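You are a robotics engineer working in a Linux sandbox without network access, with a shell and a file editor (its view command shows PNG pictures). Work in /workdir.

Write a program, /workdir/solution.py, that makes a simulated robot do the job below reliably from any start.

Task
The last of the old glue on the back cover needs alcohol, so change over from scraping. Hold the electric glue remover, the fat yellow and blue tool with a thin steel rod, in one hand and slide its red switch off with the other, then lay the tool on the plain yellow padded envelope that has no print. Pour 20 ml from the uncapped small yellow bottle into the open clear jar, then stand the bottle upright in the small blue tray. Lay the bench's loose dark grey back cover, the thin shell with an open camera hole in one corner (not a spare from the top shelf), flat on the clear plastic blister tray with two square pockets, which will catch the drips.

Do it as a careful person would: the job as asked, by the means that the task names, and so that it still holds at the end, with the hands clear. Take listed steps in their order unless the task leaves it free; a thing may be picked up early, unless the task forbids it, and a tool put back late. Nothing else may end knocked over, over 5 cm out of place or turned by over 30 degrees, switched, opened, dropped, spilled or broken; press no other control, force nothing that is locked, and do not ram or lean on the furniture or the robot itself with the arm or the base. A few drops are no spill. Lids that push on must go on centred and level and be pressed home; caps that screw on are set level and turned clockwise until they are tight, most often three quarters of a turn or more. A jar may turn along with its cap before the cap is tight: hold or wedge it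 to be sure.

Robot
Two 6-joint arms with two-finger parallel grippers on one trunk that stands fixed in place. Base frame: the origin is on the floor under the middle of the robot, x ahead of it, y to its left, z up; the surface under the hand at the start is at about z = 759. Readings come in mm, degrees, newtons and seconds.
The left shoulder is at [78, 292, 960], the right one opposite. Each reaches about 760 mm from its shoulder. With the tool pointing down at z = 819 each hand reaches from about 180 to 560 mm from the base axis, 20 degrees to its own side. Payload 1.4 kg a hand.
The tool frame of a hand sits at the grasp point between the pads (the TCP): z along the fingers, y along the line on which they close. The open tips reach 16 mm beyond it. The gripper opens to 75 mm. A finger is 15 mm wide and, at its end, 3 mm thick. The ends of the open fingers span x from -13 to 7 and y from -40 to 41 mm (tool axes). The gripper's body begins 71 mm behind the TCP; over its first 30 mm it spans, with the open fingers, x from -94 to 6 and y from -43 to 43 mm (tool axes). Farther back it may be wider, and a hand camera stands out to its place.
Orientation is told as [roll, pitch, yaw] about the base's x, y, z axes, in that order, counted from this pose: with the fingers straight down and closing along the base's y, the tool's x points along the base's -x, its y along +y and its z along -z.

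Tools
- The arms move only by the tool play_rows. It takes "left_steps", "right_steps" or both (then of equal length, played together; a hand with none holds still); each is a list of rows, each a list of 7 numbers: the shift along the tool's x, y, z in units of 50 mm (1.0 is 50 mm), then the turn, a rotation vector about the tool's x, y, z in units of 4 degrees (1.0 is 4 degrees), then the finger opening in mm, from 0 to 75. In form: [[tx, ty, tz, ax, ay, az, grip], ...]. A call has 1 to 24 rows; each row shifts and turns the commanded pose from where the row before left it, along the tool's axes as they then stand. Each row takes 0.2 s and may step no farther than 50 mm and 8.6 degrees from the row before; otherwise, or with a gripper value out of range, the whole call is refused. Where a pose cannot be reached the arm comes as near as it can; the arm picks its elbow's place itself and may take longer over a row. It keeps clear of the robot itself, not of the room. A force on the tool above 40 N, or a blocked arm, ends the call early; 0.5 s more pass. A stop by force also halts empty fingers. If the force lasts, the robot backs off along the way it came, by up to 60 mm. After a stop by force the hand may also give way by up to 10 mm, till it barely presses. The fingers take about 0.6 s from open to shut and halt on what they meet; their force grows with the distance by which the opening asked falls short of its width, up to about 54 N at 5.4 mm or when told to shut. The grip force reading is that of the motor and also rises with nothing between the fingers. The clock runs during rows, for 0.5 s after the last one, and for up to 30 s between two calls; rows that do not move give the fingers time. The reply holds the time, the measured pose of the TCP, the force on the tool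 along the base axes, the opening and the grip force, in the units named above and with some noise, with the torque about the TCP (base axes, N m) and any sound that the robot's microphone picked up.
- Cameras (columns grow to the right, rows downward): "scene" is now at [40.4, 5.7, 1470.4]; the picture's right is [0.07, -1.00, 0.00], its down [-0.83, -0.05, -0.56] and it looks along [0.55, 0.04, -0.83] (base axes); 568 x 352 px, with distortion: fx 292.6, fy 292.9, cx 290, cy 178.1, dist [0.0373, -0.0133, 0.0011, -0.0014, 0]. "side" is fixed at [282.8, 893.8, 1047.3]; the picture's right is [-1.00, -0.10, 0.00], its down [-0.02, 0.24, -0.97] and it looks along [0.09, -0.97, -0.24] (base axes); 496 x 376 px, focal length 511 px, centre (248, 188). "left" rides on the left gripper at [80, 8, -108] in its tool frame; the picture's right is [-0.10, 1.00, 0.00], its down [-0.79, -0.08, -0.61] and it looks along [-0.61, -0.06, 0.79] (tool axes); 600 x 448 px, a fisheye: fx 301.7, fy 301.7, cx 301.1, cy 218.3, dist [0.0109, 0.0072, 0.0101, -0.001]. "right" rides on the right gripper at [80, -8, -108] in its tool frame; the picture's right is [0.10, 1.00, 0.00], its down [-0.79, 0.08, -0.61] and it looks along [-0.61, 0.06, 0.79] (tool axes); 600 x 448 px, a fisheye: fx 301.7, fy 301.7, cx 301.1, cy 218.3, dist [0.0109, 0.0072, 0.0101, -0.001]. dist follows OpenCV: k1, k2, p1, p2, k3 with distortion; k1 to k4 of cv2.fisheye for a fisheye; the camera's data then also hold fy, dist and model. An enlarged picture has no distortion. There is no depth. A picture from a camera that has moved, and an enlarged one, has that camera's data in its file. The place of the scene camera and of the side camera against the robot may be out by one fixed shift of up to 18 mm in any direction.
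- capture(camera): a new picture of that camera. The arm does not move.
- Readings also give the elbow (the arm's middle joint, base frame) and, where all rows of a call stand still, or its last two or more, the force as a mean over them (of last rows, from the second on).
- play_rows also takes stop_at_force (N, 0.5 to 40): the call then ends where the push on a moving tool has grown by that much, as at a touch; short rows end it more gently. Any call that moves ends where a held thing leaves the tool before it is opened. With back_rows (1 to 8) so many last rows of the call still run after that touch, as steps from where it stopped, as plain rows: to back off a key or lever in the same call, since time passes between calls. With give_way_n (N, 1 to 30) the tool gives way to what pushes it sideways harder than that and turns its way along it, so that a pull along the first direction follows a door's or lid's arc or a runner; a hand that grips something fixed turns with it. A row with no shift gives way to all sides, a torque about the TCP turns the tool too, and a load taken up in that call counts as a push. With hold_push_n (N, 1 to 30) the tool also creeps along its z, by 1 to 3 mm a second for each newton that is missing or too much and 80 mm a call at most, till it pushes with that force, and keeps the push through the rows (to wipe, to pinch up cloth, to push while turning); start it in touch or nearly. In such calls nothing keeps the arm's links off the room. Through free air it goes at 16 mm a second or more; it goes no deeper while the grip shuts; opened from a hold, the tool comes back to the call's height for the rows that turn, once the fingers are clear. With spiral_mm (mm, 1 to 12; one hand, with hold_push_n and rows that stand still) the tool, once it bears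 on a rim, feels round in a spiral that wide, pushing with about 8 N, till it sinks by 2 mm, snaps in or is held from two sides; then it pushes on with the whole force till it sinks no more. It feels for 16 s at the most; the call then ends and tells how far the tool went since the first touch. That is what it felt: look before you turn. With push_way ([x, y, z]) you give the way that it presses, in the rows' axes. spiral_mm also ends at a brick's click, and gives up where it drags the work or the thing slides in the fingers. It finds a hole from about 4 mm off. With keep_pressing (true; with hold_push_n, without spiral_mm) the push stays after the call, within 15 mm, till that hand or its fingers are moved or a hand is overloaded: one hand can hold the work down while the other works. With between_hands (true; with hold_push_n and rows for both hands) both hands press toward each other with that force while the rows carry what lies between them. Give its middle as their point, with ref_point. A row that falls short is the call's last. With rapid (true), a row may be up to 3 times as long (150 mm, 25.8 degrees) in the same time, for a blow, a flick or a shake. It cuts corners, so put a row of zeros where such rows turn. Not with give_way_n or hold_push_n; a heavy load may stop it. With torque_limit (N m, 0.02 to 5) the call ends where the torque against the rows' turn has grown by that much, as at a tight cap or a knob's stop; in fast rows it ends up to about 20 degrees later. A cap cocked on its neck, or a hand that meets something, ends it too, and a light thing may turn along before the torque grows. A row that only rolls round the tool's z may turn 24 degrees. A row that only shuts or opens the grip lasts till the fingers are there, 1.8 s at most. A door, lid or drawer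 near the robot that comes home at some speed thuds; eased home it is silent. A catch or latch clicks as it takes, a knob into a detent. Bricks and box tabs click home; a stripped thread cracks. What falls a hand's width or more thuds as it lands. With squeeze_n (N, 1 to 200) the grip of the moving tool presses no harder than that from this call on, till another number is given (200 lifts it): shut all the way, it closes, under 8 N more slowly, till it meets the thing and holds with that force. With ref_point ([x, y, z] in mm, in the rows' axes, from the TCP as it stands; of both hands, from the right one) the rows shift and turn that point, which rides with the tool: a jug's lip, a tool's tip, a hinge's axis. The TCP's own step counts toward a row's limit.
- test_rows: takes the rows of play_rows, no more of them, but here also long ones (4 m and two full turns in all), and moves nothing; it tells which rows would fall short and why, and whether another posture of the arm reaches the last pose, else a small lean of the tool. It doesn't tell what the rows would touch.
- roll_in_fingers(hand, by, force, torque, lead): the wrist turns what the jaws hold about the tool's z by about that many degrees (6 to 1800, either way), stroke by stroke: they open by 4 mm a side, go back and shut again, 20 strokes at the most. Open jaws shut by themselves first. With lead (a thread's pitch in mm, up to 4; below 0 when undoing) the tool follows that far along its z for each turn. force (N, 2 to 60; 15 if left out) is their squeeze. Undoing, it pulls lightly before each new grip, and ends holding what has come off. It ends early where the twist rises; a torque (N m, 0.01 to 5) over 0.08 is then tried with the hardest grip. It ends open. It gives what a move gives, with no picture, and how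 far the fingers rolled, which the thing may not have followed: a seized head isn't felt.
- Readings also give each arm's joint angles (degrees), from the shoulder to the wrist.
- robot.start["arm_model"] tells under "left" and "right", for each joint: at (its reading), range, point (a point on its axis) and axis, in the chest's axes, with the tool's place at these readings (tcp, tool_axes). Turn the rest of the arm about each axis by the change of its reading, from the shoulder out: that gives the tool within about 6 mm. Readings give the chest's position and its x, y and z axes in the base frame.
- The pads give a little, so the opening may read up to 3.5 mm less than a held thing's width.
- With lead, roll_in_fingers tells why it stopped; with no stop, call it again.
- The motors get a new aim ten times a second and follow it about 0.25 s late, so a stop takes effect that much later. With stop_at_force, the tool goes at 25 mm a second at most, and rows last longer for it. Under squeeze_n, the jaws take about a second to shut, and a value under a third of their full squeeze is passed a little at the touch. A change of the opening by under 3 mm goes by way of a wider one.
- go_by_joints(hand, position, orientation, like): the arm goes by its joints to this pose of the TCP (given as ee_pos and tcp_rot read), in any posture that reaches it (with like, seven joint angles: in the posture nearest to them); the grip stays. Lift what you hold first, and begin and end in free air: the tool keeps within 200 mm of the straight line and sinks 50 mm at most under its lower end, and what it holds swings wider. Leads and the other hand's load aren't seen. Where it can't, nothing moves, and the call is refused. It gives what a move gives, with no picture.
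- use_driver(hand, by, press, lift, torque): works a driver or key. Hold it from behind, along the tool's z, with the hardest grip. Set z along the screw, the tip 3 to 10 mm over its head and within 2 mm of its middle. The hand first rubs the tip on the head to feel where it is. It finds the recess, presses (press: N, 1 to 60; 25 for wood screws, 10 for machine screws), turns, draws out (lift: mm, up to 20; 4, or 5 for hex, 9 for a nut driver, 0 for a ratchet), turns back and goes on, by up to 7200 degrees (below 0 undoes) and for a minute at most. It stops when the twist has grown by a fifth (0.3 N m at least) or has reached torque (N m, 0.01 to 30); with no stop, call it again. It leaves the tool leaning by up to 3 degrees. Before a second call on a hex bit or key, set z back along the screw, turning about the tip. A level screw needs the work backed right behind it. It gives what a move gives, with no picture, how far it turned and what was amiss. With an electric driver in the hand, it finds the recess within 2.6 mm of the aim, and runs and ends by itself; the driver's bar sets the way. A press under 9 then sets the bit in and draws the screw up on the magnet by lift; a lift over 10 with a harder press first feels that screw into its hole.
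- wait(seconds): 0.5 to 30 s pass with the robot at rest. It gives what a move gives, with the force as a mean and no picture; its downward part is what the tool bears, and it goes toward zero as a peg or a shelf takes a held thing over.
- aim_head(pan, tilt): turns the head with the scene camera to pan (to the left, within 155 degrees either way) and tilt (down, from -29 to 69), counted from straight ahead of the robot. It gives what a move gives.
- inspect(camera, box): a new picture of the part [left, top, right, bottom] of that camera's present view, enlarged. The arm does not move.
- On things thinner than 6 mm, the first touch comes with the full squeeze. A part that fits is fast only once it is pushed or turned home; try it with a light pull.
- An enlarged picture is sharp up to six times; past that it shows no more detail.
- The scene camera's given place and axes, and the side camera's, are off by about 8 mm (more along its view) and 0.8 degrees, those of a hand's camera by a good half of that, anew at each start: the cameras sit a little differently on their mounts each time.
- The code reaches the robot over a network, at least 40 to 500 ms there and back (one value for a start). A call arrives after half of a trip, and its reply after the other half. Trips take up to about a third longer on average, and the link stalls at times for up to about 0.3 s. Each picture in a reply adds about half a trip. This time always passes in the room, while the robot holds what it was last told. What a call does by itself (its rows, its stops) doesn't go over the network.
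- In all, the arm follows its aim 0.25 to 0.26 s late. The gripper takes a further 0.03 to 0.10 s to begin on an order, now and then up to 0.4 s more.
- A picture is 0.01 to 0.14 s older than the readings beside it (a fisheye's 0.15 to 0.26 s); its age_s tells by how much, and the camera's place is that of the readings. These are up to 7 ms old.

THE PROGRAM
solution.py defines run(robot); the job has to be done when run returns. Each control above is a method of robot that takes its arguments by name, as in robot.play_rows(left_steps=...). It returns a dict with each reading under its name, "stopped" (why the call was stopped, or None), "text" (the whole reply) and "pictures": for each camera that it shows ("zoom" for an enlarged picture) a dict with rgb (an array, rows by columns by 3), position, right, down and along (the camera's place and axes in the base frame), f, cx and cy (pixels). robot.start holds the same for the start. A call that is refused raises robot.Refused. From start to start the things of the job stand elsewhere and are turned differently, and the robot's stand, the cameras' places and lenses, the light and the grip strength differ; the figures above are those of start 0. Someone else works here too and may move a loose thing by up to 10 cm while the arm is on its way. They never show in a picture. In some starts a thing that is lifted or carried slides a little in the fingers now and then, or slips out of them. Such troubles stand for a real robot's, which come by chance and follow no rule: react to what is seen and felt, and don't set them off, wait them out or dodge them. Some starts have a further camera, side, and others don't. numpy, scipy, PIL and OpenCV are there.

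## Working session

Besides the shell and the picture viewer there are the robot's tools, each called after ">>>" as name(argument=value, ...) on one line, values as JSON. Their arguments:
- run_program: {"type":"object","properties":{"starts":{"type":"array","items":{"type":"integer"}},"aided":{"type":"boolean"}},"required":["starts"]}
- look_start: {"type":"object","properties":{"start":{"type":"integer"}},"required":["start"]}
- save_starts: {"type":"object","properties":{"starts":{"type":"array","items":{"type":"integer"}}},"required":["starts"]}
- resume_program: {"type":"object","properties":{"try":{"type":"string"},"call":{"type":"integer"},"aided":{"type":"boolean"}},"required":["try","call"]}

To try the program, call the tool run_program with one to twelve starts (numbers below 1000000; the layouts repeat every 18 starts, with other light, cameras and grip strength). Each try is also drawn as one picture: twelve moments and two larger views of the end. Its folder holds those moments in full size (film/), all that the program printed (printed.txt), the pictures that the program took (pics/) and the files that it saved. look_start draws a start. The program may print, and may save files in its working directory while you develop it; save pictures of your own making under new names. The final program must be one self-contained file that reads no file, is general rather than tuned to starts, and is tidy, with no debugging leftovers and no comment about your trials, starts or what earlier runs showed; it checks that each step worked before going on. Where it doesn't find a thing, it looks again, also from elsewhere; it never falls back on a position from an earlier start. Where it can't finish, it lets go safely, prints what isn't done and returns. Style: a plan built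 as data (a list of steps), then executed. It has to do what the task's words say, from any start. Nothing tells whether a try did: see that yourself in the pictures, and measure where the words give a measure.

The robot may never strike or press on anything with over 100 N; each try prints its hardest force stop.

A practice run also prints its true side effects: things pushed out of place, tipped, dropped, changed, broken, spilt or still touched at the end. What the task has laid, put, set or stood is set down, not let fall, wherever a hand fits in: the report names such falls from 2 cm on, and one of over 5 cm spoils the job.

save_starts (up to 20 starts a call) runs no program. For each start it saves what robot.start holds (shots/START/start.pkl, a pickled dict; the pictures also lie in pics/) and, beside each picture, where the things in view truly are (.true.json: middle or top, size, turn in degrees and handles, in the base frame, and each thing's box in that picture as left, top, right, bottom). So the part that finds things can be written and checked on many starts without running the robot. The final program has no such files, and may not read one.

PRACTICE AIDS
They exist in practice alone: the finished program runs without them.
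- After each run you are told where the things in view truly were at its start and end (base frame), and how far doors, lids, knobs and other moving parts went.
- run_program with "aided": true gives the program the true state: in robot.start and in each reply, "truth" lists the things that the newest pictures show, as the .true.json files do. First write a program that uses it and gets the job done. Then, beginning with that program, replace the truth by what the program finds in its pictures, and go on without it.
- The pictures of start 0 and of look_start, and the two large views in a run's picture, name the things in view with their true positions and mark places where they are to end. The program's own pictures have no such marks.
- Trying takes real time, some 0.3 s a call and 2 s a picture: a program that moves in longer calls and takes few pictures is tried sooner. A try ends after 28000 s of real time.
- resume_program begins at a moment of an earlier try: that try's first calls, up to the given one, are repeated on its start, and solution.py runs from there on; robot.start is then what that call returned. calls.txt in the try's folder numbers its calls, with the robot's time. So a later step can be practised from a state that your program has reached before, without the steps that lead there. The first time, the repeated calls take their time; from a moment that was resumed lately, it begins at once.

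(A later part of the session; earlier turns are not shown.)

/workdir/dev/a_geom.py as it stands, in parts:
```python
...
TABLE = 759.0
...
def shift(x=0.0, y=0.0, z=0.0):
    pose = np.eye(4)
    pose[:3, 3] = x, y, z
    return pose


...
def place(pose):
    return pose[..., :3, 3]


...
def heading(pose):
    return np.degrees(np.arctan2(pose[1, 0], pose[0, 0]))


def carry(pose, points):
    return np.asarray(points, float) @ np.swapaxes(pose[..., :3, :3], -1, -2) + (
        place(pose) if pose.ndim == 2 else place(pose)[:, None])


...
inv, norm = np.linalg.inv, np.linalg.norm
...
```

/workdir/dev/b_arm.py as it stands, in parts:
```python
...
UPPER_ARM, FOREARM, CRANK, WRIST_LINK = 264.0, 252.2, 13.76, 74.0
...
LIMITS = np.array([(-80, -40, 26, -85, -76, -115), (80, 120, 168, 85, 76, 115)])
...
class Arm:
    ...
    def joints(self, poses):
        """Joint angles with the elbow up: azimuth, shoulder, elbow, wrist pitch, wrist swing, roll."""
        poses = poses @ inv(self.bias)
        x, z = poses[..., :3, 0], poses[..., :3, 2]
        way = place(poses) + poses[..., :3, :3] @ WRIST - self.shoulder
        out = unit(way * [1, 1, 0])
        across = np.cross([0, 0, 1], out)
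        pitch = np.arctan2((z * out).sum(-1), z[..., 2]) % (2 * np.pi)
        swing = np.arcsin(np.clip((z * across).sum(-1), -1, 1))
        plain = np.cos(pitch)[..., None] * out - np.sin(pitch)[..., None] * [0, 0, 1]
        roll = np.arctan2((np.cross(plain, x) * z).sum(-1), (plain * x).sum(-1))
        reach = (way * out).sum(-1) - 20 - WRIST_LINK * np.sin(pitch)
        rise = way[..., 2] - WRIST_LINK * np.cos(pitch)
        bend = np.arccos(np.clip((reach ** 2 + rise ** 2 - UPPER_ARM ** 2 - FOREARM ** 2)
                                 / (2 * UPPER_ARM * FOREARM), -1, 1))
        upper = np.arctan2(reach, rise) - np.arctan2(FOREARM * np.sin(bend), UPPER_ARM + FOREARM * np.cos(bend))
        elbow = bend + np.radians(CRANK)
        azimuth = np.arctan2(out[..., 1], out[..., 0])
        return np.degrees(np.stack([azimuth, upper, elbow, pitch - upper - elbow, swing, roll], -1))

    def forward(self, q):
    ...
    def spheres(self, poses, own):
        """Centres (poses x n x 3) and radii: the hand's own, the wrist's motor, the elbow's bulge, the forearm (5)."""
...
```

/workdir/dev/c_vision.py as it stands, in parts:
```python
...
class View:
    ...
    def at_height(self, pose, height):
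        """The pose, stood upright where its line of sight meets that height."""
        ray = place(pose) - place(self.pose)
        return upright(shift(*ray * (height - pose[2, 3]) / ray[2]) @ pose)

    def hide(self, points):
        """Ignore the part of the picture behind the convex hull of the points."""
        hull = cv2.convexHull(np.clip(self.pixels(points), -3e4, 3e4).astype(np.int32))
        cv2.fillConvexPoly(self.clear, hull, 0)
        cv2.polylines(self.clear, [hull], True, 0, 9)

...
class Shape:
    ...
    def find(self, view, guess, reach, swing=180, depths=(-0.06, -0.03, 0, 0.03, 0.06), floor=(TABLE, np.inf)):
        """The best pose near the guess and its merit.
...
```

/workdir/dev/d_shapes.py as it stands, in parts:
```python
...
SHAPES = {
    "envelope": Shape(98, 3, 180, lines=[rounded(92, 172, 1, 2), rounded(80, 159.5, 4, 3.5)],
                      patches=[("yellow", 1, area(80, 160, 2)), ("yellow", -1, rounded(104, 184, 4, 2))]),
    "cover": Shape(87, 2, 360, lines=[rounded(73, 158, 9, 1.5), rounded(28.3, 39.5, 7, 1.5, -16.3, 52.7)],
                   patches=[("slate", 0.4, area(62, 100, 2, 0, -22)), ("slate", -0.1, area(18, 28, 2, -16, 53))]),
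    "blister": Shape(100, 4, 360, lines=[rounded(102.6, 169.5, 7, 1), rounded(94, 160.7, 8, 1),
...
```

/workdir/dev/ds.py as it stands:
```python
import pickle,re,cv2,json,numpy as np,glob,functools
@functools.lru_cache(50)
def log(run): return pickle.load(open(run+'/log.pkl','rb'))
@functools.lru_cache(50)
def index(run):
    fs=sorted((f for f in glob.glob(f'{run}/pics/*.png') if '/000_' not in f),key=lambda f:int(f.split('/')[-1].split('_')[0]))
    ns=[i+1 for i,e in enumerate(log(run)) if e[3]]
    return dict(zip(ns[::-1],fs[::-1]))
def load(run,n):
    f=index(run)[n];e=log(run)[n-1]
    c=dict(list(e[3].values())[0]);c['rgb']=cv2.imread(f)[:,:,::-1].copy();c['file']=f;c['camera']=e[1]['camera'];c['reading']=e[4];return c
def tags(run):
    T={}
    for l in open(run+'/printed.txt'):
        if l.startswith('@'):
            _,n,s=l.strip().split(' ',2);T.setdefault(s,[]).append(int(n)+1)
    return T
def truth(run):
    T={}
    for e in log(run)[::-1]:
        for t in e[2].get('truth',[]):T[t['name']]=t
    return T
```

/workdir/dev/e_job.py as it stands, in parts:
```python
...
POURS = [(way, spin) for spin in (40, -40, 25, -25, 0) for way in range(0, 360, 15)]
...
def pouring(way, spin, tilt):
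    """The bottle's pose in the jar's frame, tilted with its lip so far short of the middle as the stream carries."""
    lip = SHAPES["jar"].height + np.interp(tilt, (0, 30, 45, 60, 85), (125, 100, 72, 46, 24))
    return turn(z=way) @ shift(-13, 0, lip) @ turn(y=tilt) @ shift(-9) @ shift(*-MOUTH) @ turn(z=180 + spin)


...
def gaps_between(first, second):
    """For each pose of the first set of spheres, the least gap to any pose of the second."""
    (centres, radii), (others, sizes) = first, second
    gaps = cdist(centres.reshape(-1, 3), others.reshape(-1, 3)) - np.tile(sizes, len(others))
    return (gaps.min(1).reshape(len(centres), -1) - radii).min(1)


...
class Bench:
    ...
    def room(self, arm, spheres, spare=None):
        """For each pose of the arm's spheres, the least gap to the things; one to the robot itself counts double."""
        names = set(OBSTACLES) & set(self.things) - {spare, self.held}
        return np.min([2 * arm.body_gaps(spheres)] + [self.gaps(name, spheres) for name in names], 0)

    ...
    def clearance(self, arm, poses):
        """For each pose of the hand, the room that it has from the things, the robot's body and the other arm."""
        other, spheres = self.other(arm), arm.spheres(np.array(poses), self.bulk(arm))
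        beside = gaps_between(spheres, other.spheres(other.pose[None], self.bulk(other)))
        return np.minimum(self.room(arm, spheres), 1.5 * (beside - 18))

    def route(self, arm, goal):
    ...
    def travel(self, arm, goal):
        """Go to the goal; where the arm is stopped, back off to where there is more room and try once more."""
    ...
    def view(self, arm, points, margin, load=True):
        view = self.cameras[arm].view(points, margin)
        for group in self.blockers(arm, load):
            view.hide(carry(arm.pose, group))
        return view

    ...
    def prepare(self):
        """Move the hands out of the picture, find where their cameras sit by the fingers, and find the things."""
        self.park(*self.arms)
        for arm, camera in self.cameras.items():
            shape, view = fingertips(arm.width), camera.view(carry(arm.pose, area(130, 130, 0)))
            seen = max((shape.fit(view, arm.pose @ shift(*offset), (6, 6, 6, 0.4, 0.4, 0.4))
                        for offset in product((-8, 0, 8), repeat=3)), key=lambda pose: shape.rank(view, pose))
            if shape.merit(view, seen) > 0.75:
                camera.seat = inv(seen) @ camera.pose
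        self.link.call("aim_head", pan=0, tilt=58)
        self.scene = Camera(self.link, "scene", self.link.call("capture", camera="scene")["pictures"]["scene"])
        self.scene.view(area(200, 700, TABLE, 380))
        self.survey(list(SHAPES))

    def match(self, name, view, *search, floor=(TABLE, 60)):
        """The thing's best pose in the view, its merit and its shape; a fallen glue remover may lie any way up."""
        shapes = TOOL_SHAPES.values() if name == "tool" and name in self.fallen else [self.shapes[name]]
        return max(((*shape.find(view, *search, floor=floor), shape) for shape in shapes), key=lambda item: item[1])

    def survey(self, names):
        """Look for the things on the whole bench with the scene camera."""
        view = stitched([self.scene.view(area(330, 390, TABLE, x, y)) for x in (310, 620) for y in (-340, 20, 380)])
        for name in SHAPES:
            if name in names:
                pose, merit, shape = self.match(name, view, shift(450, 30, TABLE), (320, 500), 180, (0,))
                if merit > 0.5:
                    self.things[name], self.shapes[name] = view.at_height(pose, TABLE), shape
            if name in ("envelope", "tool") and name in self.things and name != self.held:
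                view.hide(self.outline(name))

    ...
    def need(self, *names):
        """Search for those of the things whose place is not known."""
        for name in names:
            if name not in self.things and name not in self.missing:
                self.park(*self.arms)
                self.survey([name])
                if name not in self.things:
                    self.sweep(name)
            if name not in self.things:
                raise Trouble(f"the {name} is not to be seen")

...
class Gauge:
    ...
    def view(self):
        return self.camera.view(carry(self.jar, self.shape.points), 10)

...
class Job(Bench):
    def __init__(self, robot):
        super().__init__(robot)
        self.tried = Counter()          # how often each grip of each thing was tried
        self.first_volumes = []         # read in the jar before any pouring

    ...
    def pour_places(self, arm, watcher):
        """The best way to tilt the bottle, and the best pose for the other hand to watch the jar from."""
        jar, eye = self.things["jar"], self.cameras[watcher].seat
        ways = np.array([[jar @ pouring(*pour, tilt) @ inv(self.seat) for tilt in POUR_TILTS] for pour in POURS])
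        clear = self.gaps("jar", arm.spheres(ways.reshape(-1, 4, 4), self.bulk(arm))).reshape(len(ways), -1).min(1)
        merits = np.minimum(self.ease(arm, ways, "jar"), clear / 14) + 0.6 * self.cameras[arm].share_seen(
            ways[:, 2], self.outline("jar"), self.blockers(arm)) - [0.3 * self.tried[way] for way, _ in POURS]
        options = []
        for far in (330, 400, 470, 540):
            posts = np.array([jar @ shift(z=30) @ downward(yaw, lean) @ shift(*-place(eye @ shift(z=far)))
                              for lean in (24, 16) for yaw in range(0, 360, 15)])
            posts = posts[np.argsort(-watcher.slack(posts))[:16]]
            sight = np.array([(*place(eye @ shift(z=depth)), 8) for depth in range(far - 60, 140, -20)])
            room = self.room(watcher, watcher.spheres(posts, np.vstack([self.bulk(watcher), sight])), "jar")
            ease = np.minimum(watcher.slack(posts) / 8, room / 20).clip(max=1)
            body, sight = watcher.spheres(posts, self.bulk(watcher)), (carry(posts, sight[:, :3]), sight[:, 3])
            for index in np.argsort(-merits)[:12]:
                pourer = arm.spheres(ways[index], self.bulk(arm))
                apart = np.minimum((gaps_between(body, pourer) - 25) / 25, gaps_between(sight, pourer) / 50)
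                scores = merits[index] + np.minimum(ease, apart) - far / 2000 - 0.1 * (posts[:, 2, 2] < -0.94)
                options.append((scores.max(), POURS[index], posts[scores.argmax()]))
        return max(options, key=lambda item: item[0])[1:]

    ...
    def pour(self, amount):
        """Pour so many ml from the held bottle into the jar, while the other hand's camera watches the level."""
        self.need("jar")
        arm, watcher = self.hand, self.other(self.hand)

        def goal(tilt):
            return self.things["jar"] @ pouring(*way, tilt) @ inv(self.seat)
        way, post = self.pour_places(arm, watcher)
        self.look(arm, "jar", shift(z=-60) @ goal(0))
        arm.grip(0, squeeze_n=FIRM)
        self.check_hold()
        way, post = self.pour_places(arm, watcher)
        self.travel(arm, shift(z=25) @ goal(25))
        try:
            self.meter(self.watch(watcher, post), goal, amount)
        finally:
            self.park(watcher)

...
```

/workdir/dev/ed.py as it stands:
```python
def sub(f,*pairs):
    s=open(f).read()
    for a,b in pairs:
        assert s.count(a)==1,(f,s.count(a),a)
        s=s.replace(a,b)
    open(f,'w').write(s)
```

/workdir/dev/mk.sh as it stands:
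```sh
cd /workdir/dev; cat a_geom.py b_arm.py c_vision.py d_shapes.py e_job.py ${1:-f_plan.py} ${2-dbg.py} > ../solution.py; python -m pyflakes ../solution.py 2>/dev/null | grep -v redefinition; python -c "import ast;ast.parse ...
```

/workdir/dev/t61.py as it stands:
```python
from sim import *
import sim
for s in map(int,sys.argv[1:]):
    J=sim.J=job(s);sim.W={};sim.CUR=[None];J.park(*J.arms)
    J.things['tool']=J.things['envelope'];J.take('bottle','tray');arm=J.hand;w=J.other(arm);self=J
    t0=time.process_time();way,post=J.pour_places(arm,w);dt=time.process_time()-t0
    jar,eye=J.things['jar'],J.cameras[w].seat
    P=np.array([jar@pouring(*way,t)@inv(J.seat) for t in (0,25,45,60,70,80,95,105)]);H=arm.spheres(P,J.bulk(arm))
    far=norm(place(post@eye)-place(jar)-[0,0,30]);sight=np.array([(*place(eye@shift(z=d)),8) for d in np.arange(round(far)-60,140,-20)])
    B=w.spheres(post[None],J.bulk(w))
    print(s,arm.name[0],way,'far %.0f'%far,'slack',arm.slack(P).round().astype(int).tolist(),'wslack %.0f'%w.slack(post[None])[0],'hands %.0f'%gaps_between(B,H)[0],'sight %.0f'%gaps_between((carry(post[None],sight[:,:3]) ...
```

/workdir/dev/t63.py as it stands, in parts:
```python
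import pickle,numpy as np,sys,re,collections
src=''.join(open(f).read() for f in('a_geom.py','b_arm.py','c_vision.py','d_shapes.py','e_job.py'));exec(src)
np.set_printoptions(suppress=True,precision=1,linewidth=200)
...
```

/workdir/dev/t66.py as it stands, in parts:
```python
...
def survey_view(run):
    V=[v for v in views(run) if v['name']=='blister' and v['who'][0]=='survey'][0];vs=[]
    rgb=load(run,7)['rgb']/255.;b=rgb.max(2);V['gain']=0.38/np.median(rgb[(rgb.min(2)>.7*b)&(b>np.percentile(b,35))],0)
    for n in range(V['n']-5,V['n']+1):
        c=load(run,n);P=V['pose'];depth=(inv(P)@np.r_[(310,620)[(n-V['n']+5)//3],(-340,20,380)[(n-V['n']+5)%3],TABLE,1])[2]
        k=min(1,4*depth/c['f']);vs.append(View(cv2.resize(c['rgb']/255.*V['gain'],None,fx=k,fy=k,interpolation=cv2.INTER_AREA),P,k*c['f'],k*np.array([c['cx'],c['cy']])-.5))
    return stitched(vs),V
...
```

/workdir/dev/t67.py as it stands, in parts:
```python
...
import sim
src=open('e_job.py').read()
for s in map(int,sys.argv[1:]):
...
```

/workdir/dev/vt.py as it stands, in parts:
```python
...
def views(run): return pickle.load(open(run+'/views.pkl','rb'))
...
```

```bash
cd /workdir/dev
python - <<'E'
from ed import sub
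sub('e_job.py',
('''                apart = np.minimum((gaps_between(body, pourer) - 25) / 25, gaps_between(sight, pourer) / 50)
                scores = merits[index] + np.minimum(ease, apart) - far / 2000 - 0.1 * (posts[:, 2, 2] < -0.94)
''','''                apart, unhidden = (gaps_between(body, pourer) - 25) / 25, gaps_between(sight, pourer).clip(max=45) / 50
                scores = merits[index] + np.minimum(ease, apart) + unhidden - far / 2000 - (posts[:, 2, 2] < -0.94) / 10
'''),
('''[0.3 * self.tried[way] for way, _ in POURS]''','''[0.3 * self.tried["pour", way] for way, _ in POURS]'''),
('''                options.append((scores.max(), POURS[index], posts[scores.argmax()]))
''','''                options.append((scores.max(), *POURS[index], posts[scores.argmax()]))
'''),
('''pouring(*way, tilt) @ inv(self.seat)
        way, post = self.pour_places(arm, watcher)
''','''pouring(way, spin, tilt) @ inv(self.seat)
        way, spin, post = self.pour_places(arm, watcher)
'''),
('''        way, post = self.pour_places(arm, watcher)
        self.travel(arm, shift(z=25) @ goal(25))
''','''        way, spin, post = self.pour_places(arm, watcher)
        self.tried["pour", way] += 1
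        self.travel(arm, shift(z=25) @ goal(25))
'''),
('''# how often each grip of each thing was tried''','''# how often each grip of each thing, and each way to pour, was tried'''),
('''        """The best way to tilt the bottle, and the best pose for the other hand to watch the jar from."""''',
'''        """The best way and spin to tilt the bottle with, and the best pose for the other hand to watch the jar from."""'''))
E
sed -i 's/way,post=J.pour_places(arm,w)/*way,post=J.pour_places(arm,w)/' t61.py
(python t61.py 0 1 2 3 4 5 6 7 8 > /tmp/a.txt & python t61.py 9 10 11 12 13 14 15 16 17 > /tmp/b.txt; wait); cat /tmp/a.txt /tmp/b.txt; sed -n '/^class Shape/,$p' c_vision.py; cat t66.py
```

```text
0 l [330, 40] far 330 slack [20, 25, 26, 29, 33, 37, 29, 23] wslack 15 hands 55 sight 32 room 53 181 1.2s
1 l [90, 40] far 330 slack [26, 31, 31, 33, 28, 23, 16, 12] wslack 20 hands 65 sight 45 room 137 107 1.2s
2 l [330, 40] far 330 slack [24, 24, 26, 28, 32, 36, 28, 21] wslack 32 hands 66 sight 45 room 38 167 1.2s
3 r [75, -40] far 330 slack [9, 10, 13, 16, 19, 21, 17, 11] wslack 22 hands 66 sight 45 room 70 79 1.2s
4 l [30, 40] far 330 slack [12, 13, 15, 19, 22, 27, 20, 13] wslack 31 hands 56 sight 32 room 94 257 1.2s
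5 r [150, -40] far 330 slack [21, 26, 28, 31, 34, 37, 31, 23] wslack 41 hands 66 sight 45 room 32 136 1.2s
6 l [30, 40] far 330 slack [29, 29, 29, 28, 23, 18, 12, 9] wslack 18 hands 65 sight 45 room 34 170 1.2s
7 l [165, -40] far 540 slack [20, 24, 26, 29, 32, 37, 29, 23] wslack 27 hands 74 sight 23 room 87 181 1.2s
8 l [45, 25] far 330 slack [22, 39, 37, 35, 30, 26, 18, 8] wslack 9 hands 45 sight 48 room 77 91 1.2s
9 l [210, 40] far 330 slack [16, 28, 30, 33, 36, 41, 33, 23] wslack 26 hands 66 sight 45 room 34 96 1.3s
10 l [105, 40] far 330 slack [19, 21, 23, 27, 30, 35, 27, 21] wslack 10 hands 56 sight 32 room 85 223 1.3s
11 r [90, -25] far 330 slack [12, 21, 24, 24, 22, 19, 15, 6] wslack 14 hands 57 sight 48 room 68 79 1.3s
12 l [90, 40] far 330 slack [17, 27, 29, 32, 35, 40, 32, 24] wslack 16 hands 66 sight 45 room 32 157 1.3s
13 l [90, 40] far 330 slack [22, 21, 23, 26, 29, 34, 25, 19] wslack 15 hands 55 sight 32 room 123 243 1.3s
14 l [45, -40] far 540 slack [19, 19, 20, 23, 27, 31, 23, 17] wslack 22 hands 54 sight 23 room 107 181 1.3s
15 r [180, -40] far 330 slack [20, 24, 26, 29, 32, 33, 29, 23] wslack 40 hands 67 sight 45 room 72 105 1.3s
16 l [30, 40] far 330 slack [24, 30, 31, 33, 32, 27, 20, 14] wslack 24 hands 66 sight 45 room 67 123 1.3s
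17 l [225, 40] far 330 slack [16, 34, 35, 38, 39, 33, 26, 15] wslack 35 hands 66 sight 45 room 89 106 1.2s
class Shape:
    """What a thing looks like, with the origin in the middle of its foot.

    lines are always visible, bands lie on the first solid, solids are convex and show their outline;
    patches are (colour, weight, points); the shape repeats after `turns` degrees (0 if round);
    extra points only count for keeping clear of things.
    """

    def __init__(self, radius, height, turns, lines=(), bands=(), solids=(), patches=(), extra=()):
        self.radius, self.height, self.turns, self.solids, self.patches = radius, height, turns, solids, patches
        self.lines, self.bands = (np.vstack([np.zeros((0, 6))] + [dotted(line) for line in group])
                                  for group in (lines, bands))
        self.points = np.vstack([self.lines[::3, :3], *(solid[::2] for solid in solids)])
        self.bulk = np.vstack([self.points[::3], *extra])

    def dots(self, pose, view):
        """The edges that the view should show of the thing at this pose, in the base frame."""
        eye, parts = place(inv(pose) @ view.pose), [self.lines]
        if len(self.bands):
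            hull = ConvexHull(self.solids[0]).equations
            outward = hull[(self.bands[:, :3] @ hull[:, :3].T + hull[:, 3]).argmax(1), :3]
            parts.append(self.bands[(outward * unit(eye - self.bands[:, :3])).sum(1) > 0.2])
        for solid in self.solids:
            corners = cv2.convexHull(np.float32(view.pixels(carry(pose, solid))), returnPoints=False)[:, 0]
            parts.append(dotted(solid[np.r_[corners, corners[0]]]))
        dots = np.vstack(parts)
        return np.c_[carry(pose, dots[:, :3]), dots[:, 3:] @ pose[:3, :3].T]

    def search(self, view, guess, reach, swing, count):
        """Likely (score, pose) within reach (x, y) and swing of the guess, from the view flattened layer by layer."""
        cell, pad = 2.0, int(self.radius / 2) + 14
        xs, ys = (cell * np.arange(-(size // cell) - pad, size // cell + pad + 1) for size in np.broadcast_to(reach, 2))
        fine = np.dstack(np.meshgrid(*(v[0] + cell * (np.arange(2 * len(v)) / 2 - 0.25) for v in (xs, ys))))

        def layer(image, z, measure):
            pixels = view.pixels(carry(guess, np.dstack([fine, np.full(fine.shape[:2], z)])))
            clear = cv2.erode(view.sample(view.clear, pixels), np.ones((5, 5)))
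            return [cv2.GaussianBlur(cv2.resize(part * clear, (len(xs), len(ys)), interpolation=cv2.INTER_AREA),
                                     (0, 0), 0.9) for part in cv2.split(measure(view.sample(image, pixels)))]

        def directions(rgb):
            field = edge_field(rgb, 1.0)
            return field / (norm(field, axis=2, keepdims=True) + 1.0)

        terms = [(layer(tint(view.rgb, colour), points[:, 2].mean(), np.asarray)[0], points, weight / len(points), None)
                 for colour, weight, points in self.patches]
        levels = np.round(self.lines[:, 2] / 6)
        for dots in (self.lines[levels == level] for level in np.unique(levels)):
            parts = layer(cv2.GaussianBlur(view.rgb, (0, 0), 0.7), dots[:, 2].mean(), directions)
            terms += [(part, dots, 2 / len(self.lines), wave) for part, wave in zip(parts, (np.cos, np.sin))]
        best, best_yaw = np.full((len(ys), len(xs)), -9.0, np.float32), np.zeros((len(ys), len(xs)))
        swing = min(swing, self.turns / 2)
        for yaw in np.arange(-swing, max(swing, 1), 5):
            score = 0
            for image, points, weight, wave in terms:
                if wave:
                    weight = weight * wave(2 * (np.arctan2(points[:, 4], points[:, 3]) + np.radians(yaw + 90)))
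                cells = np.round(carry(turn(z=yaw), points[:, :3]) / cell).astype(int) + pad
                kernel = np.zeros((2 * pad + 1, 2 * pad + 1), np.float32)
                np.add.at(kernel, (cells[:, 1], cells[:, 0]), weight)
                score = score + cv2.filter2D(image, -1, kernel, borderType=cv2.BORDER_CONSTANT)
            best_yaw[score > best], best = yaw, np.maximum(best, score)
        best, best_yaw, found = best[pad:-pad, pad:-pad].copy(), best_yaw[pad:-pad, pad:-pad], []
        for _ in range(count):
            row, column = np.unravel_index(best.argmax(), best.shape)
            pose = guess @ shift(xs[column + pad], ys[row + pad]) @ turn(z=best_yaw[row, column])
            found.append((best[row, column], pose))
            cv2.circle(best, (int(column), int(row)), 6, -9.0, -1)
        return found

    def find(self, view, guess, reach, swing=180, depths=(-0.06, -0.03, 0, 0.03, 0.06), floor=(TABLE, np.inf)):
        """The best pose near the guess and its merit.

        depths are the changes of distance to try, as fractions; floor is the height at which it should stand,
        with its doubt.
        """
        ray = place(guess) - place(view.pose)
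        found = [item for depth in depths for item in self.search(view, shift(*ray * depth) @ guess, reach, swing, 4)]
        fits = [self.fit(view, pose) for _, pose in sorted(found, key=lambda item: -item[0])[:8]]
        best = max(fits + [self.fit(view, guess, (8, 8, 5, 2, 2, 3))],
                   key=lambda pose: self.rank(view, pose) - ((pose[2, 3] - floor[0]) / floor[1]) ** 2)
        return best, self.merit(view, best)

    def fit(self, view, start, doubt=(30, 30, 10, 3, 3, 20), first=4.0):
        """Lay the edges on the picture's; doubt tells how far the start may be off (mm, degrees, own axes)."""
        doubt, state = np.array(doubt, float), np.zeros(6)

        def posed(values):
            return start @ shift(*values[:3]) @ turn(*values[3:])

        for spread in np.repeat(np.geomspace(first, 0.5, 6), 2):
            pose, offsets = posed(state), spread * np.linspace(-2.2, 2.2, 45)
            dots = self.dots(pose, view)
            strength, at, normal, scale = view.profiles(dots, offsets)
            peaks = strength * (strength >= np.maximum(np.roll(strength, 1, 1), np.roll(strength, -1, 1)))
            peaks = peaks[:, 1:-1] ** 2 * np.exp(-(offsets[1:-1] / spread) ** 2 / 2)
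            gaps, trust = offsets[1:-1][peaks.argmax(1)], ramp(peaks.max(1), 0.02, 0.3)
            own = carry(inv(pose), dots[:, :3])
            slopes = np.stack([((view.pixels(carry(posed(state + nudge), own)) - at) * normal).sum(1) / scale / 0.01
                               for nudge in 0.01 * np.eye(6)], 1)
            step = np.zeros(6)
            for _ in range(4):
                weights = trust / (1 + ((gaps - slopes @ step) / (0.5 * spread)) ** 2) / (2 * spread ** 2)
                step = np.linalg.solve(slopes.T * weights @ slopes + np.diag(doubt ** -2),
                                       slopes.T @ (weights * gaps) - state / doubt ** 2)
            state += step
        return posed(state)

    def rank(self, view, pose):
        """Like the merit, but it tells an exact fit from a near one."""
        return self.merit(view, pose) * (1 + self.sharpness(view, pose))

    def sharpness(self, view, pose):
        """The mean strength of the picture's edges right under the shape's."""
        return view.profiles(self.dots(pose, view), np.zeros(1))[0].mean()

    def merit(self, view, pose):
        """From 0 to 1: how much of the edges and colours the view confirms at this pose."""
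        strength, at, _, scale = view.profiles(self.dots(pose, view), np.linspace(-0.7, 0.7, 9))
        seen = view.sample(view.clear, at)[:, 0]
        edges = ramp(strength.max(1), 0.25, 0.45) @ seen / max(seen.sum(), 0.55 * len(seen))
        agree = total = 1e-6
        for colour, weight, points in self.patches:
            at = view.pixels(carry(pose, points))
            seen, has = (view.sample(image, at)[:, 0] for image in (view.clear, tint(view.rgb, colour)))
            agree += abs(weight) * np.mean(seen * (has if weight > 0 else 1 - has))
            total += abs(weight) * np.mean(seen)
        return edges * agree / total
from vt import *
import glob
from PIL import Image
def survey_view(run):
    V=[v for v in views(run) if v['name']=='blister' and v['who'][0]=='survey'][0];vs=[]
    rgb=load(run,7)['rgb']/255.;b=rgb.max(2);V['gain']=0.38/np.median(rgb[(rgb.min(2)>.7*b)&(b>np.percentile(b,35))],0)
    for n in range(V['n']-5,V['n']+1):
        c=load(run,n);P=V['pose'];depth=(inv(P)@np.r_[(310,620)[(n-V['n']+5)//3],(-340,20,380)[(n-V['n']+5)%3],TABLE,1])[2]
        k=min(1,4*depth/c['f']);vs.append(View(cv2.resize(c['rgb']/255.*V['gain'],None,fx=k,fy=k,interpolation=cv2.INTER_AREA),P,k*c['f'],k*np.array([c['cx'],c['cy']])-.5))
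    return stitched(vs),V
if __name__=='__main__':
  S=SHAPES['blister']
  for r in sys.argv[1:]:
    v,V=survey_view('/workdir/runs/'+r);print(r,'%.2f'%V['m'])
    for sc,P in S.search(v,shift(450,30,TABLE),(320,500),180,5):
        F=S.fit(v,P);G=S.fit(v,P@turn(z=180))
        print('  %.2f'%sc,place(P),heading(P).round(),'merit %.2f %.2f flipped %.2f'%(S.merit(v,F),S.sharpness(v,F),S.merit(v,G)),place(F),(F[:2,2]*57).round(),[(c,'%.2f'%v.sample(tint(v.rgb,c),v.pixels(carry(F,p))).mean()) for c,p in(('glint',S.patches[0][2]),('dark',area(80,140,2)))])
```

```bash
cd /workdir/dev; cat > t68.py <<'E'
from vt import *
import glob,os
for r in sorted(glob.glob('/workdir/runs/02[0-3]_*')):
    if not os.path.exists(r+'/views.pkl'):continue
    V=[v for v in views(r) if v['who'][0]=='survey' and v['n']<16] if True else 0
    print(r[-11:],' '.join('%s %+3.0f(%.2f)'%(v['name'][:3],v['P'][2,3]-TABLE,v['m']) for v in V))
E
python t68.py 2>&1 | tail -42; sed -n '/^SHAPES/,$p' d_shapes.py
```

```text
021_start51 env +13(0.93) cov +14(1.00) bli  +6(0.94) tra +17(1.00) jar  +3(0.95) bot  +2(0.91) cap  -2(0.74) too +14(0.84)
021_start54 env +12(0.95) cov +20(1.00) bli +13(0.86) tra +16(1.00) jar  +5(0.91) bot  +8(0.94) cap  -0(0.72) too +15(0.81)
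021_start59 env +15(0.98) cov  +4(1.00) bli  +8(0.93) tra +10(1.00) jar  -7(0.96) bot  +2(0.97) cap  -1(0.72) too +20(0.82)
Traceback (most recent call last):
  File "/workdir/dev/t68.py", line 5, in <module>
    V=[v for v in views(r) if v['who'][0]=='survey' and v['n']<16] if True else 0
                              ~^^^^^^^
KeyError: 'who'
SHAPES = {
    "envelope": Shape(98, 3, 180, lines=[rounded(92, 172, 1, 2), rounded(80, 159.5, 4, 3.5)],
                      patches=[("yellow", 1, area(80, 160, 2)), ("yellow", -1, rounded(104, 184, 4, 2))]),
    "cover": Shape(87, 2, 360, lines=[rounded(73, 158, 9, 1.5), rounded(28.3, 39.5, 7, 1.5, -16.3, 52.7)],
                   patches=[("slate", 0.4, area(62, 100, 2, 0, -22)), ("slate", -0.1, area(18, 28, 2, -16, 53))]),
    "blister": Shape(100, 4, 360, lines=[rounded(102.6, 169.5, 7, 1), rounded(94, 160.7, 8, 1),
                                         rounded(87.4, 154, 9, 2.2), rounded(14.4, 14.4, 7.2, 3, -29.4, -65.3),
                                         rounded(33.5, 30.2, 3, 0.6, 4, 35.5), rounded(31.8, 31.6, 3, 0.6, 6, -23.7)],
                     patches=[("glint", 0.5, rounded(72, 130, 5, 3))]),
    "tray": Shape(49, 12, 180, lines=[rounded(80, 56, 6, 12), rounded(74, 50, 3, 12)],
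                  patches=[("blue", 1, area(70, 46, 8)), ("blue", -0.5, rounded(100, 76, 10, 8))]),
    "jar": jar_shape(ring(JAR_RADIUS, FIRST_LEVEL)),
    "bottle": Shape(18, 95, 0, lines=[ring(8.6, 95)], solids=[np.vstack([ring(17.5, 0), ring(18, 66), ring(14.5, 72)])],
                    patches=[("yellow", 1, ring(15, 10)), ("yellow", 1, ring(15, 65))]),
    "cap": Shape(13, 49, 0, solids=[np.vstack([ring(13, 0), ring(13, 22)])],
                 patches=[("dark", 1, ring(7, 12)), ("dark", -1, ring(36, 12))]),
    "tool": TOOL_SHAPES[0],
}
```

```bash
cd /workdir/dev; sed -i "s/v\['who'\]\[0\]=='survey'/v.get('who',[0])[0]=='survey'/" t68.py; python t68.py 2>&1 | tail -42 | cut -c1-140
```

```text
021_start51 env +13(0.93) cov +14(1.00) bli  +6(0.94) tra +17(1.00) jar  +3(0.95) bot  +2(0.91) cap  -2(0.74) too +14(0.84)
021_start54 env +12(0.95) cov +20(1.00) bli +13(0.86) tra +16(1.00) jar  +5(0.91) bot  +8(0.94) cap  -0(0.72) too +15(0.81)
021_start59 env +15(0.98) cov  +4(1.00) bli  +8(0.93) tra +10(1.00) jar  -7(0.96) bot  +2(0.97) cap  -1(0.72) too +20(0.82)
022_start22 env -10(0.96) cov -12(1.00) bli  +3(0.92) tra  -1(1.00) jar -18(0.94) bot -15(0.92) cap  -1(0.66) too  +0(0.80)
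022_start42 env +13(0.91) cov +15(1.00) bli +26(0.97) tra +17(1.00) jar  +5(0.95) bot  +3(0.91) cap  -2(0.75) too +16(0.80)
022_start51 env +13(0.93) cov +14(1.00) bli  +6(0.93) tra +17(1.00) jar  +5(0.96) bot  +4(0.91) cap  -5(0.71) too +16(0.83)
022_start57 env  +7(0.97) cov  +4(1.00) bli  +6(0.93) tra +13(1.00) jar  +2(0.96) bot  +4(0.92) cap  -4(0.71) too +22(0.82)
022_start59 env +13(0.97) cov  +4(1.00) bli +13(0.91) tra +10(1.00) jar  -5(0.96) bot  +1(0.98) cap  -3(0.71) too +20(0.81)
/022_start9 env  +9(0.87) cov  +2(1.00) bli  +4(0.90) tra  +9(1.00) jar  +4(0.97) bot  -1(0.95) cap  -8(0.70) too  +9(0.90)
023_start22 env  -9(0.96) cov -11(1.00) bli  +3(0.91) tra  -1(1.00) jar -16(0.94) bot -16(0.92) cap  -1(0.67) too  +2(0.83)
023_start62 env  +6(0.99) cov -12(1.00) bli  +4(0.75) tra  +4(1.00) jar  -5(0.93) bot  -5(0.92) cap  +0(0.68) too  +9(0.82)
023_start63 env  +6(0.88) cov  +9(1.00) bli  +6(0.86) tra +10(1.00) jar  -5(0.96) bot  -1(0.95) cap  -3(0.70) too +12(0.89)
023_start64 env  -3(0.98) cov  -7(1.00) bli  -7(0.88) tra  -1(1.00) jar -13(0.93) bot -14(0.93) cap  -0(0.66) too  +1(0.80)
023_start65 env +15(0.96) cov +10(1.00) bli +13(0.95) tra +14(1.00) jar  +5(0.98) bot  +3(0.96) cap  -4(0.73) too +22(0.81)
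023_start66 env +25(0.95) cov +12(1.00) bli +21(0.98) tra +19(1.00) jar  +7(0.95) bot  +4(0.92) cap  -6(0.78) too +13(0.84)
023_start67 env  -3(0.91) cov  -3(1.00) bli  -2(0.96) tra  +6(1.00) jar  -7(0.90) bot  -9(0.95) cap  -2(0.64) too  +5(0.79)
023_start68 env  -5(0.96) cov +20(1.00) bli  -1(0.57) tra +29(1.00) jar +15(0.94) bot +13(0.95) cap  -4(0.82) too +15(0.79)
023_start69 env +22(0.97) cov +29(1.00) bli  +5(0.91) tra +29(1.00) jar  +9(0.93) bot +15(0.93) cap  -5(0.75) too +21(0.83)
023_start70 env  +1(0.97) cov  -1(1.00) bli  -1(0.90) tra  +8(1.00) jar  -4(0.94) bot  -5(0.93) cap  -0(0.68) too  +5(0.82)
```

```bash
cd /workdir/dev; cat > t69.py <<'E'
from t66 import *
import os
def go(view,fl):
    out={}
    for name in SHAPES:
        P,m=SHAPES[name].find(view,shift(450,30,TABLE),(320,500),180,(0,),floor=(TABLE,fl));P=view.at_height(P,TABLE);out[name]=(P,m)
        if name in('envelope','tool'):view.hide(carry(P,SHAPES[name].points))
    return out
for r in sys.argv[1:]:
    try:a,b=(go(survey_view(r)[0],fl) for fl in(60,120))
    except Exception as e:print(r,repr(e)[:50]);continue
    print(r[-11:],[(n,place(a[n][0])[:2].round().tolist(),round(a[n][1],2),place(b[n][0])[:2].round().tolist(),round(b[n][1],2)) for n in a if norm(place(a[n][0])-place(b[n][0]))>8 or abs(heading(inv(a[n][0])@b[n][0]))>10 and SHAPES[n].turns==360],'bli %.2f'%b['blister'][1],flush=True)
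E
ls -d /workdir/runs/0{19,20,21,22,23}_* | wc -l; nproc; ls -d /workdir/runs/0{20,21,22,23}_* | timeout 560 xargs -P2 -n 6 python t69.py 2>&1 | cut -c1-200
```

```text
21
2
022_start51 [] bli 0.93
/workdir/runs/020_start59 FileNotFoundError(2, 'No such file or directory')
021_start51 [] bli 0.94
021_start54 [] bli 0.86
022_start57 [] bli 0.93
022_start59 [] bli 0.91
021_start59 [] bli 0.93
/022_start9 [] bli 0.90
022_start22 [] bli 0.92
023_start22 [] bli 0.91
022_start42 [] bli 0.97
```

```bash
cd /workdir/dev; export OMP_NUM_THREADS=1 OPENBLAS_NUM_THREADS=1; ls -d /workdir/runs/023_start6[2689] | timeout 500 xargs -P2 -n 2 python t69.py 2>&1 | cut -c1-250; grep -n "blister\|!!" ../runs/023_start68/log.txt | tail -40 | cut -c1-170
```

```text
023_start62 [] bli 0.75
023_start68 [('blister', [675.0, 104.0], np.float64(0.57), [534.0, -213.0], np.float64(0.82))] bli 0.82
023_start66 [] bli 0.98
023_start69 [] bli 0.91
648:484 !! look Trouble('the blister is not where it was seen')
649:484 !! lay Trouble('the blister is not where it was seen')
669:499 >> take ['cover', 'blister'] cpu 318 wall 2078
671:499 >> survey [['blister']] cpu 318 wall 2078
672:505 see blister survey 0.57 [673.5 104.  760.4] tilt [ 9.1 -2.1] yaw 170.6 ('d', [223.5, 74.0, 1.4])
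673:505 >> approach ['cover', 'blister'] cpu 327 wall 2094
703:527 >> lay ['cover', 'blister'] cpu 341 wall 2157
704:527 >> look ['right', 'blister', ''] cpu 341 wall 2157
706:529 see blister spot 0.32 [709.5 138.3 766. ] tilt [2.1 0.7] yaw 166.9 ('d', [34.7, 34.0, 7.0])
707:530 see blister spot 0.52 [666.3 140.4 759.4] tilt [ 4.5 -4.2] yaw 177.5 ('d', [-8.5, 36.2, 0.4])
712:535 see blister spot 0.38 [666.3  55.6 760.1] tilt [ 1. -3.] yaw -85.1 ('d', [-8.4, -48.6, 1.1])
713:536 see blister spot 0.20 [752.1  89.5 765.6] tilt [ 3.3 -1.2] yaw -172.0 ('d', [77.4, -14.7, 6.6])
714:536 !! look Trouble('the blister is not where it was seen')
715:536 !! lay Trouble('the blister is not where it was seen')
716:536 >> lay ['cover', 'blister'] cpu 378 wall 2256
722:539 >> survey [['blister']] cpu 379 wall 2278
723:545 see blister survey 0.57 [673.6 104.1 760.3] tilt [ 9.2 -2.1] yaw 170.6 ('d', [223.6, 74.1, 1.3])
724:545 >> look ['right', 'blister', ''] cpu 387 wall 2294
726:548 see blister spot 0.21 [720.6 145.1 755.8] tilt [ 2.  -0.1] yaw 164.7 ('d', [45.9, 40.8, -3.2])
727:549 see blister spot 0.59 [707.8 175.  743.7] tilt [ 4.1 -1.8] yaw -2.4 ('d', [33.1, 70.7, -15.3])
729:552 see blister spot 0.23 [690.9  85.6 754.3] tilt [-2.2 -2.5] yaw 178.1 ('d', [16.1, -18.7, -4.7])
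730:553 see blister spot 0.22 [737.5  77.4 759.6] tilt [ 2.4 -1. ] yaw -172.4 ('d', [62.7, -26.9, 0.6])
731:553 !! look Trouble('the blister is not where it was seen')
732:553 !! lay Trouble('the blister is not where it was seen')
756:571 >> take ['cover', 'blister'] cpu 424 wall 2456
758:571 >> survey [['blister']] cpu 424 wall 2456
759:577 see blister survey 0.57 [674.3 104.2 759.7] tilt [ 9.  -2.5] yaw 171.0 ('d', [224.3, 74.2, 0.7])
760:577 >> approach ['cover', 'blister'] cpu 433 wall 2470
790:599 >> lay ['cover', 'blister'] cpu 446 wall 2523
791:599 >> look ['right', 'blister', ''] cpu 446 wall 2523
793:602 see blister spot 0.68 [686.7 149.5 748.8] tilt [5.5 0. ] yaw 170.2 ('d', [11.8, 45.2, -10.2])
794:602 !! lay Trouble('there is no clear way to the blister within reach')
795:602 >> lay ['cover', 'blister'] cpu 452 wall 2539
796:602 >> look ['right', 'blister', ''] cpu 452 wall 2539
798:605 see blister spot 0.27 [691.9 152.3 745.2] tilt [ 5.3 -0.6] yaw 170.5 ('d', [5.3, 2.8, -3.6])
799:606 see blister spot 0.30 [691.  155.6 744. ] tilt [2.  0.8] yaw 169.3 ('d', [4.3, 6.1, -4.8])
801:608 see blister spot 0.25 [679.4 136.9 743.1] tilt [0.4 0.8] yaw 173.8 ('d', [-7.3, -12.6, -5.6])
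802:609 see blister spot 0.19 [763.9  83.8 748. ] tilt [1.  1.2] yaw 179.8 ('d', [77.2, -65.7, -0.8])
803:609 !! look Trouble('the blister is not where it was seen')
804:609 !! lay Trouble('the blister is not where it was seen')
```

```bash
cd /workdir/dev
python - <<'E'
from ed import sub
sub('b_arm.py',
('''        upper = np.arctan2(reach, rise) - np.arctan2(FOREARM * np.sin(bend), UPPER_ARM + FOREARM * np.cos(bend))
        elbow = bend + np.radians(CRANK)
        azimuth = np.arctan2(out[..., 1], out[..., 0])
        return np.degrees(np.stack([azimuth, upper, elbow, pitch - upper - elbow, swing, roll], -1))
''','''        bent = bend.clip(min=np.radians(LIMITS[0, 2] - CRANK))      # the others allow for an elbow at its limit
        upper = np.arctan2(reach, rise) - np.arctan2(FOREARM * np.sin(bent), UPPER_ARM + FOREARM * np.cos(bent))
        angles = np.arctan2(out[..., 1], out[..., 0]), upper, bend, pitch - upper - bent, swing, roll
        return np.degrees(np.stack(angles, -1)) + [0, 0, CRANK, -CRANK, 0, 0]
'''))
sub('e_job.py',
('''        """For each pose of the hand, the room that it has from the things, the robot's body and the other arm."""
''','''        """For each pose of the hand, the room that it has from the things, the bench, the body and the other arm."""
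'''),
('''        return np.minimum(self.room(arm, spheres), 1.5 * (beside - 18))
''','''        above = (spheres[0][..., 2] - spheres[1]).min(1) - TABLE
        return np.min([self.room(arm, spheres), above, 1.5 * (beside - 18)], 0)
'''),
('''        self.survey(list(SHAPES))
''','''        self.survey(list(SHAPES), least=0.5)
'''),
('''    def match(self, name, view, *search, floor=(TABLE, 60)):''','''    def match(self, name, view, *search, floor):'''),
('''    def survey(self, names):''','''    def survey(self, names, least):'''),
('''                pose, merit, shape = self.match(name, view, shift(450, 30, TABLE), (320, 500), 180, (0,))
                if merit > 0.5:
''','''                middle = shift(450, 30, TABLE)
                pose, merit, shape = self.match(name, view, middle, (320, 500), 180, (0,), floor=(TABLE, 120))
                if merit > least:
'''),
('''                self.survey([name])
''','''                self.survey([name], least=0.5 if name in self.fallen else 0.65)
'''),
('''        """The best way and spin to tilt the bottle with, and the best pose for the other hand to watch the jar from."""''',
'''        """The best way and spin to tilt the bottle, and the best pose for the other hand to watch the jar from."""'''))
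E
awk 'length>120{print FILENAME":"FNR}' a_geom.py b_arm.py c_vision.py d_shapes.py e_job.py f_plan.py; sh simall.sh 0 0 | cut -c1-230
```

```text
Done: 20.0 of 20 ml poured
0 slack=9 room=17 body=30 seen=78 (llr) bl=0(100 72 30 36 )
Done: 20.0 of 20 ml poured
1 slack=13 room=17 body=22 seen=19(look:jar) (llr) bl=0(90 47 17 37 )
Done: 20.0 of 20 ml poured
2 slack=8 room=17 body=19 seen=69 (llr) bl=0(93 47 19 41 )
Done: 20.0 of 20 ml poured
3 slack=7 room=17 body=17 seen=67 (lrr) bl=0(100 47 24 30 )
Done: 20.0 of 20 ml poured
4 slack=8 room=17 body=36 seen=69 (llr) bl=0(93 49 19 40 )
Done: 20.0 of 20 ml poured
5 slack=8 room=17 body=5(take:None:lower) seen=66 (llr) bl=0(100 65 23 30 )
Done: 20.0 of 20 ml poured
6 slack=9 room=17 body=9 seen=69 (llr) bl=0(100 43 19 41 )
Done: 20.0 of 20 ml poured
7 slack=9 room=10(take:None:settle>jar) body=16 seen=69 (llr) bl=0(93 49 19 41 )
Done: 20.0 of 20 ml poured
8 slack=8 room=18 body=25 seen=0(look:jar) (llr) bl=0(100 72 27 36 )
Done: 20.0 of 20 ml poured
9 slack=8 room=17 body=23 seen=69 (llr) bl=0(96 60 13 41 )
Done: 20.0 of 20 ml poured
10 slack=9 room=17 body=21 seen=69 (llr) bl=0(92 47 19 41 )
Done: 20.0 of 20 ml poured
11 slack=11 room=18 body=9 seen=59 (lrr) bl=0(93 54 11 29 )
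Done: 20.0 of 20 ml poured
12 slack=6 room=17 body=33 seen=69 (llr) bl=0(93 47 19 41 )
Done: 20.0 of 20 ml poured
13 slack=9 room=17 body=34 seen=38(look:jar) (llr) bl=0(99 60 10 29 )
Done: 20.0 of 20 ml poured
14 slack=9 room=6(take:None:settle>jar) body=51 seen=0(look:jar) (llr) bl=0(100 46 12 40 )
Done: 20.0 of 20 ml poured
15 slack=10 room=15(take:bottle:grip>tray) body=19 seen=69 (lrr) bl=0(92 47 19 41 )
Done: 20.0 of 20 ml poured
16 slack=9 room=17 body=19 seen=6(look:jar) (llr) bl=0(100 47 11 41 )
Done: 20.0 of 20 ml poured
17 slack=6 room=17 body=19 seen=0(look:jar) (llr) bl=0(100 71 27 35 )
```

```bash
cd /workdir/dev; sh mk.sh f_plan.py dbg.py
```

```text
(no output)
```

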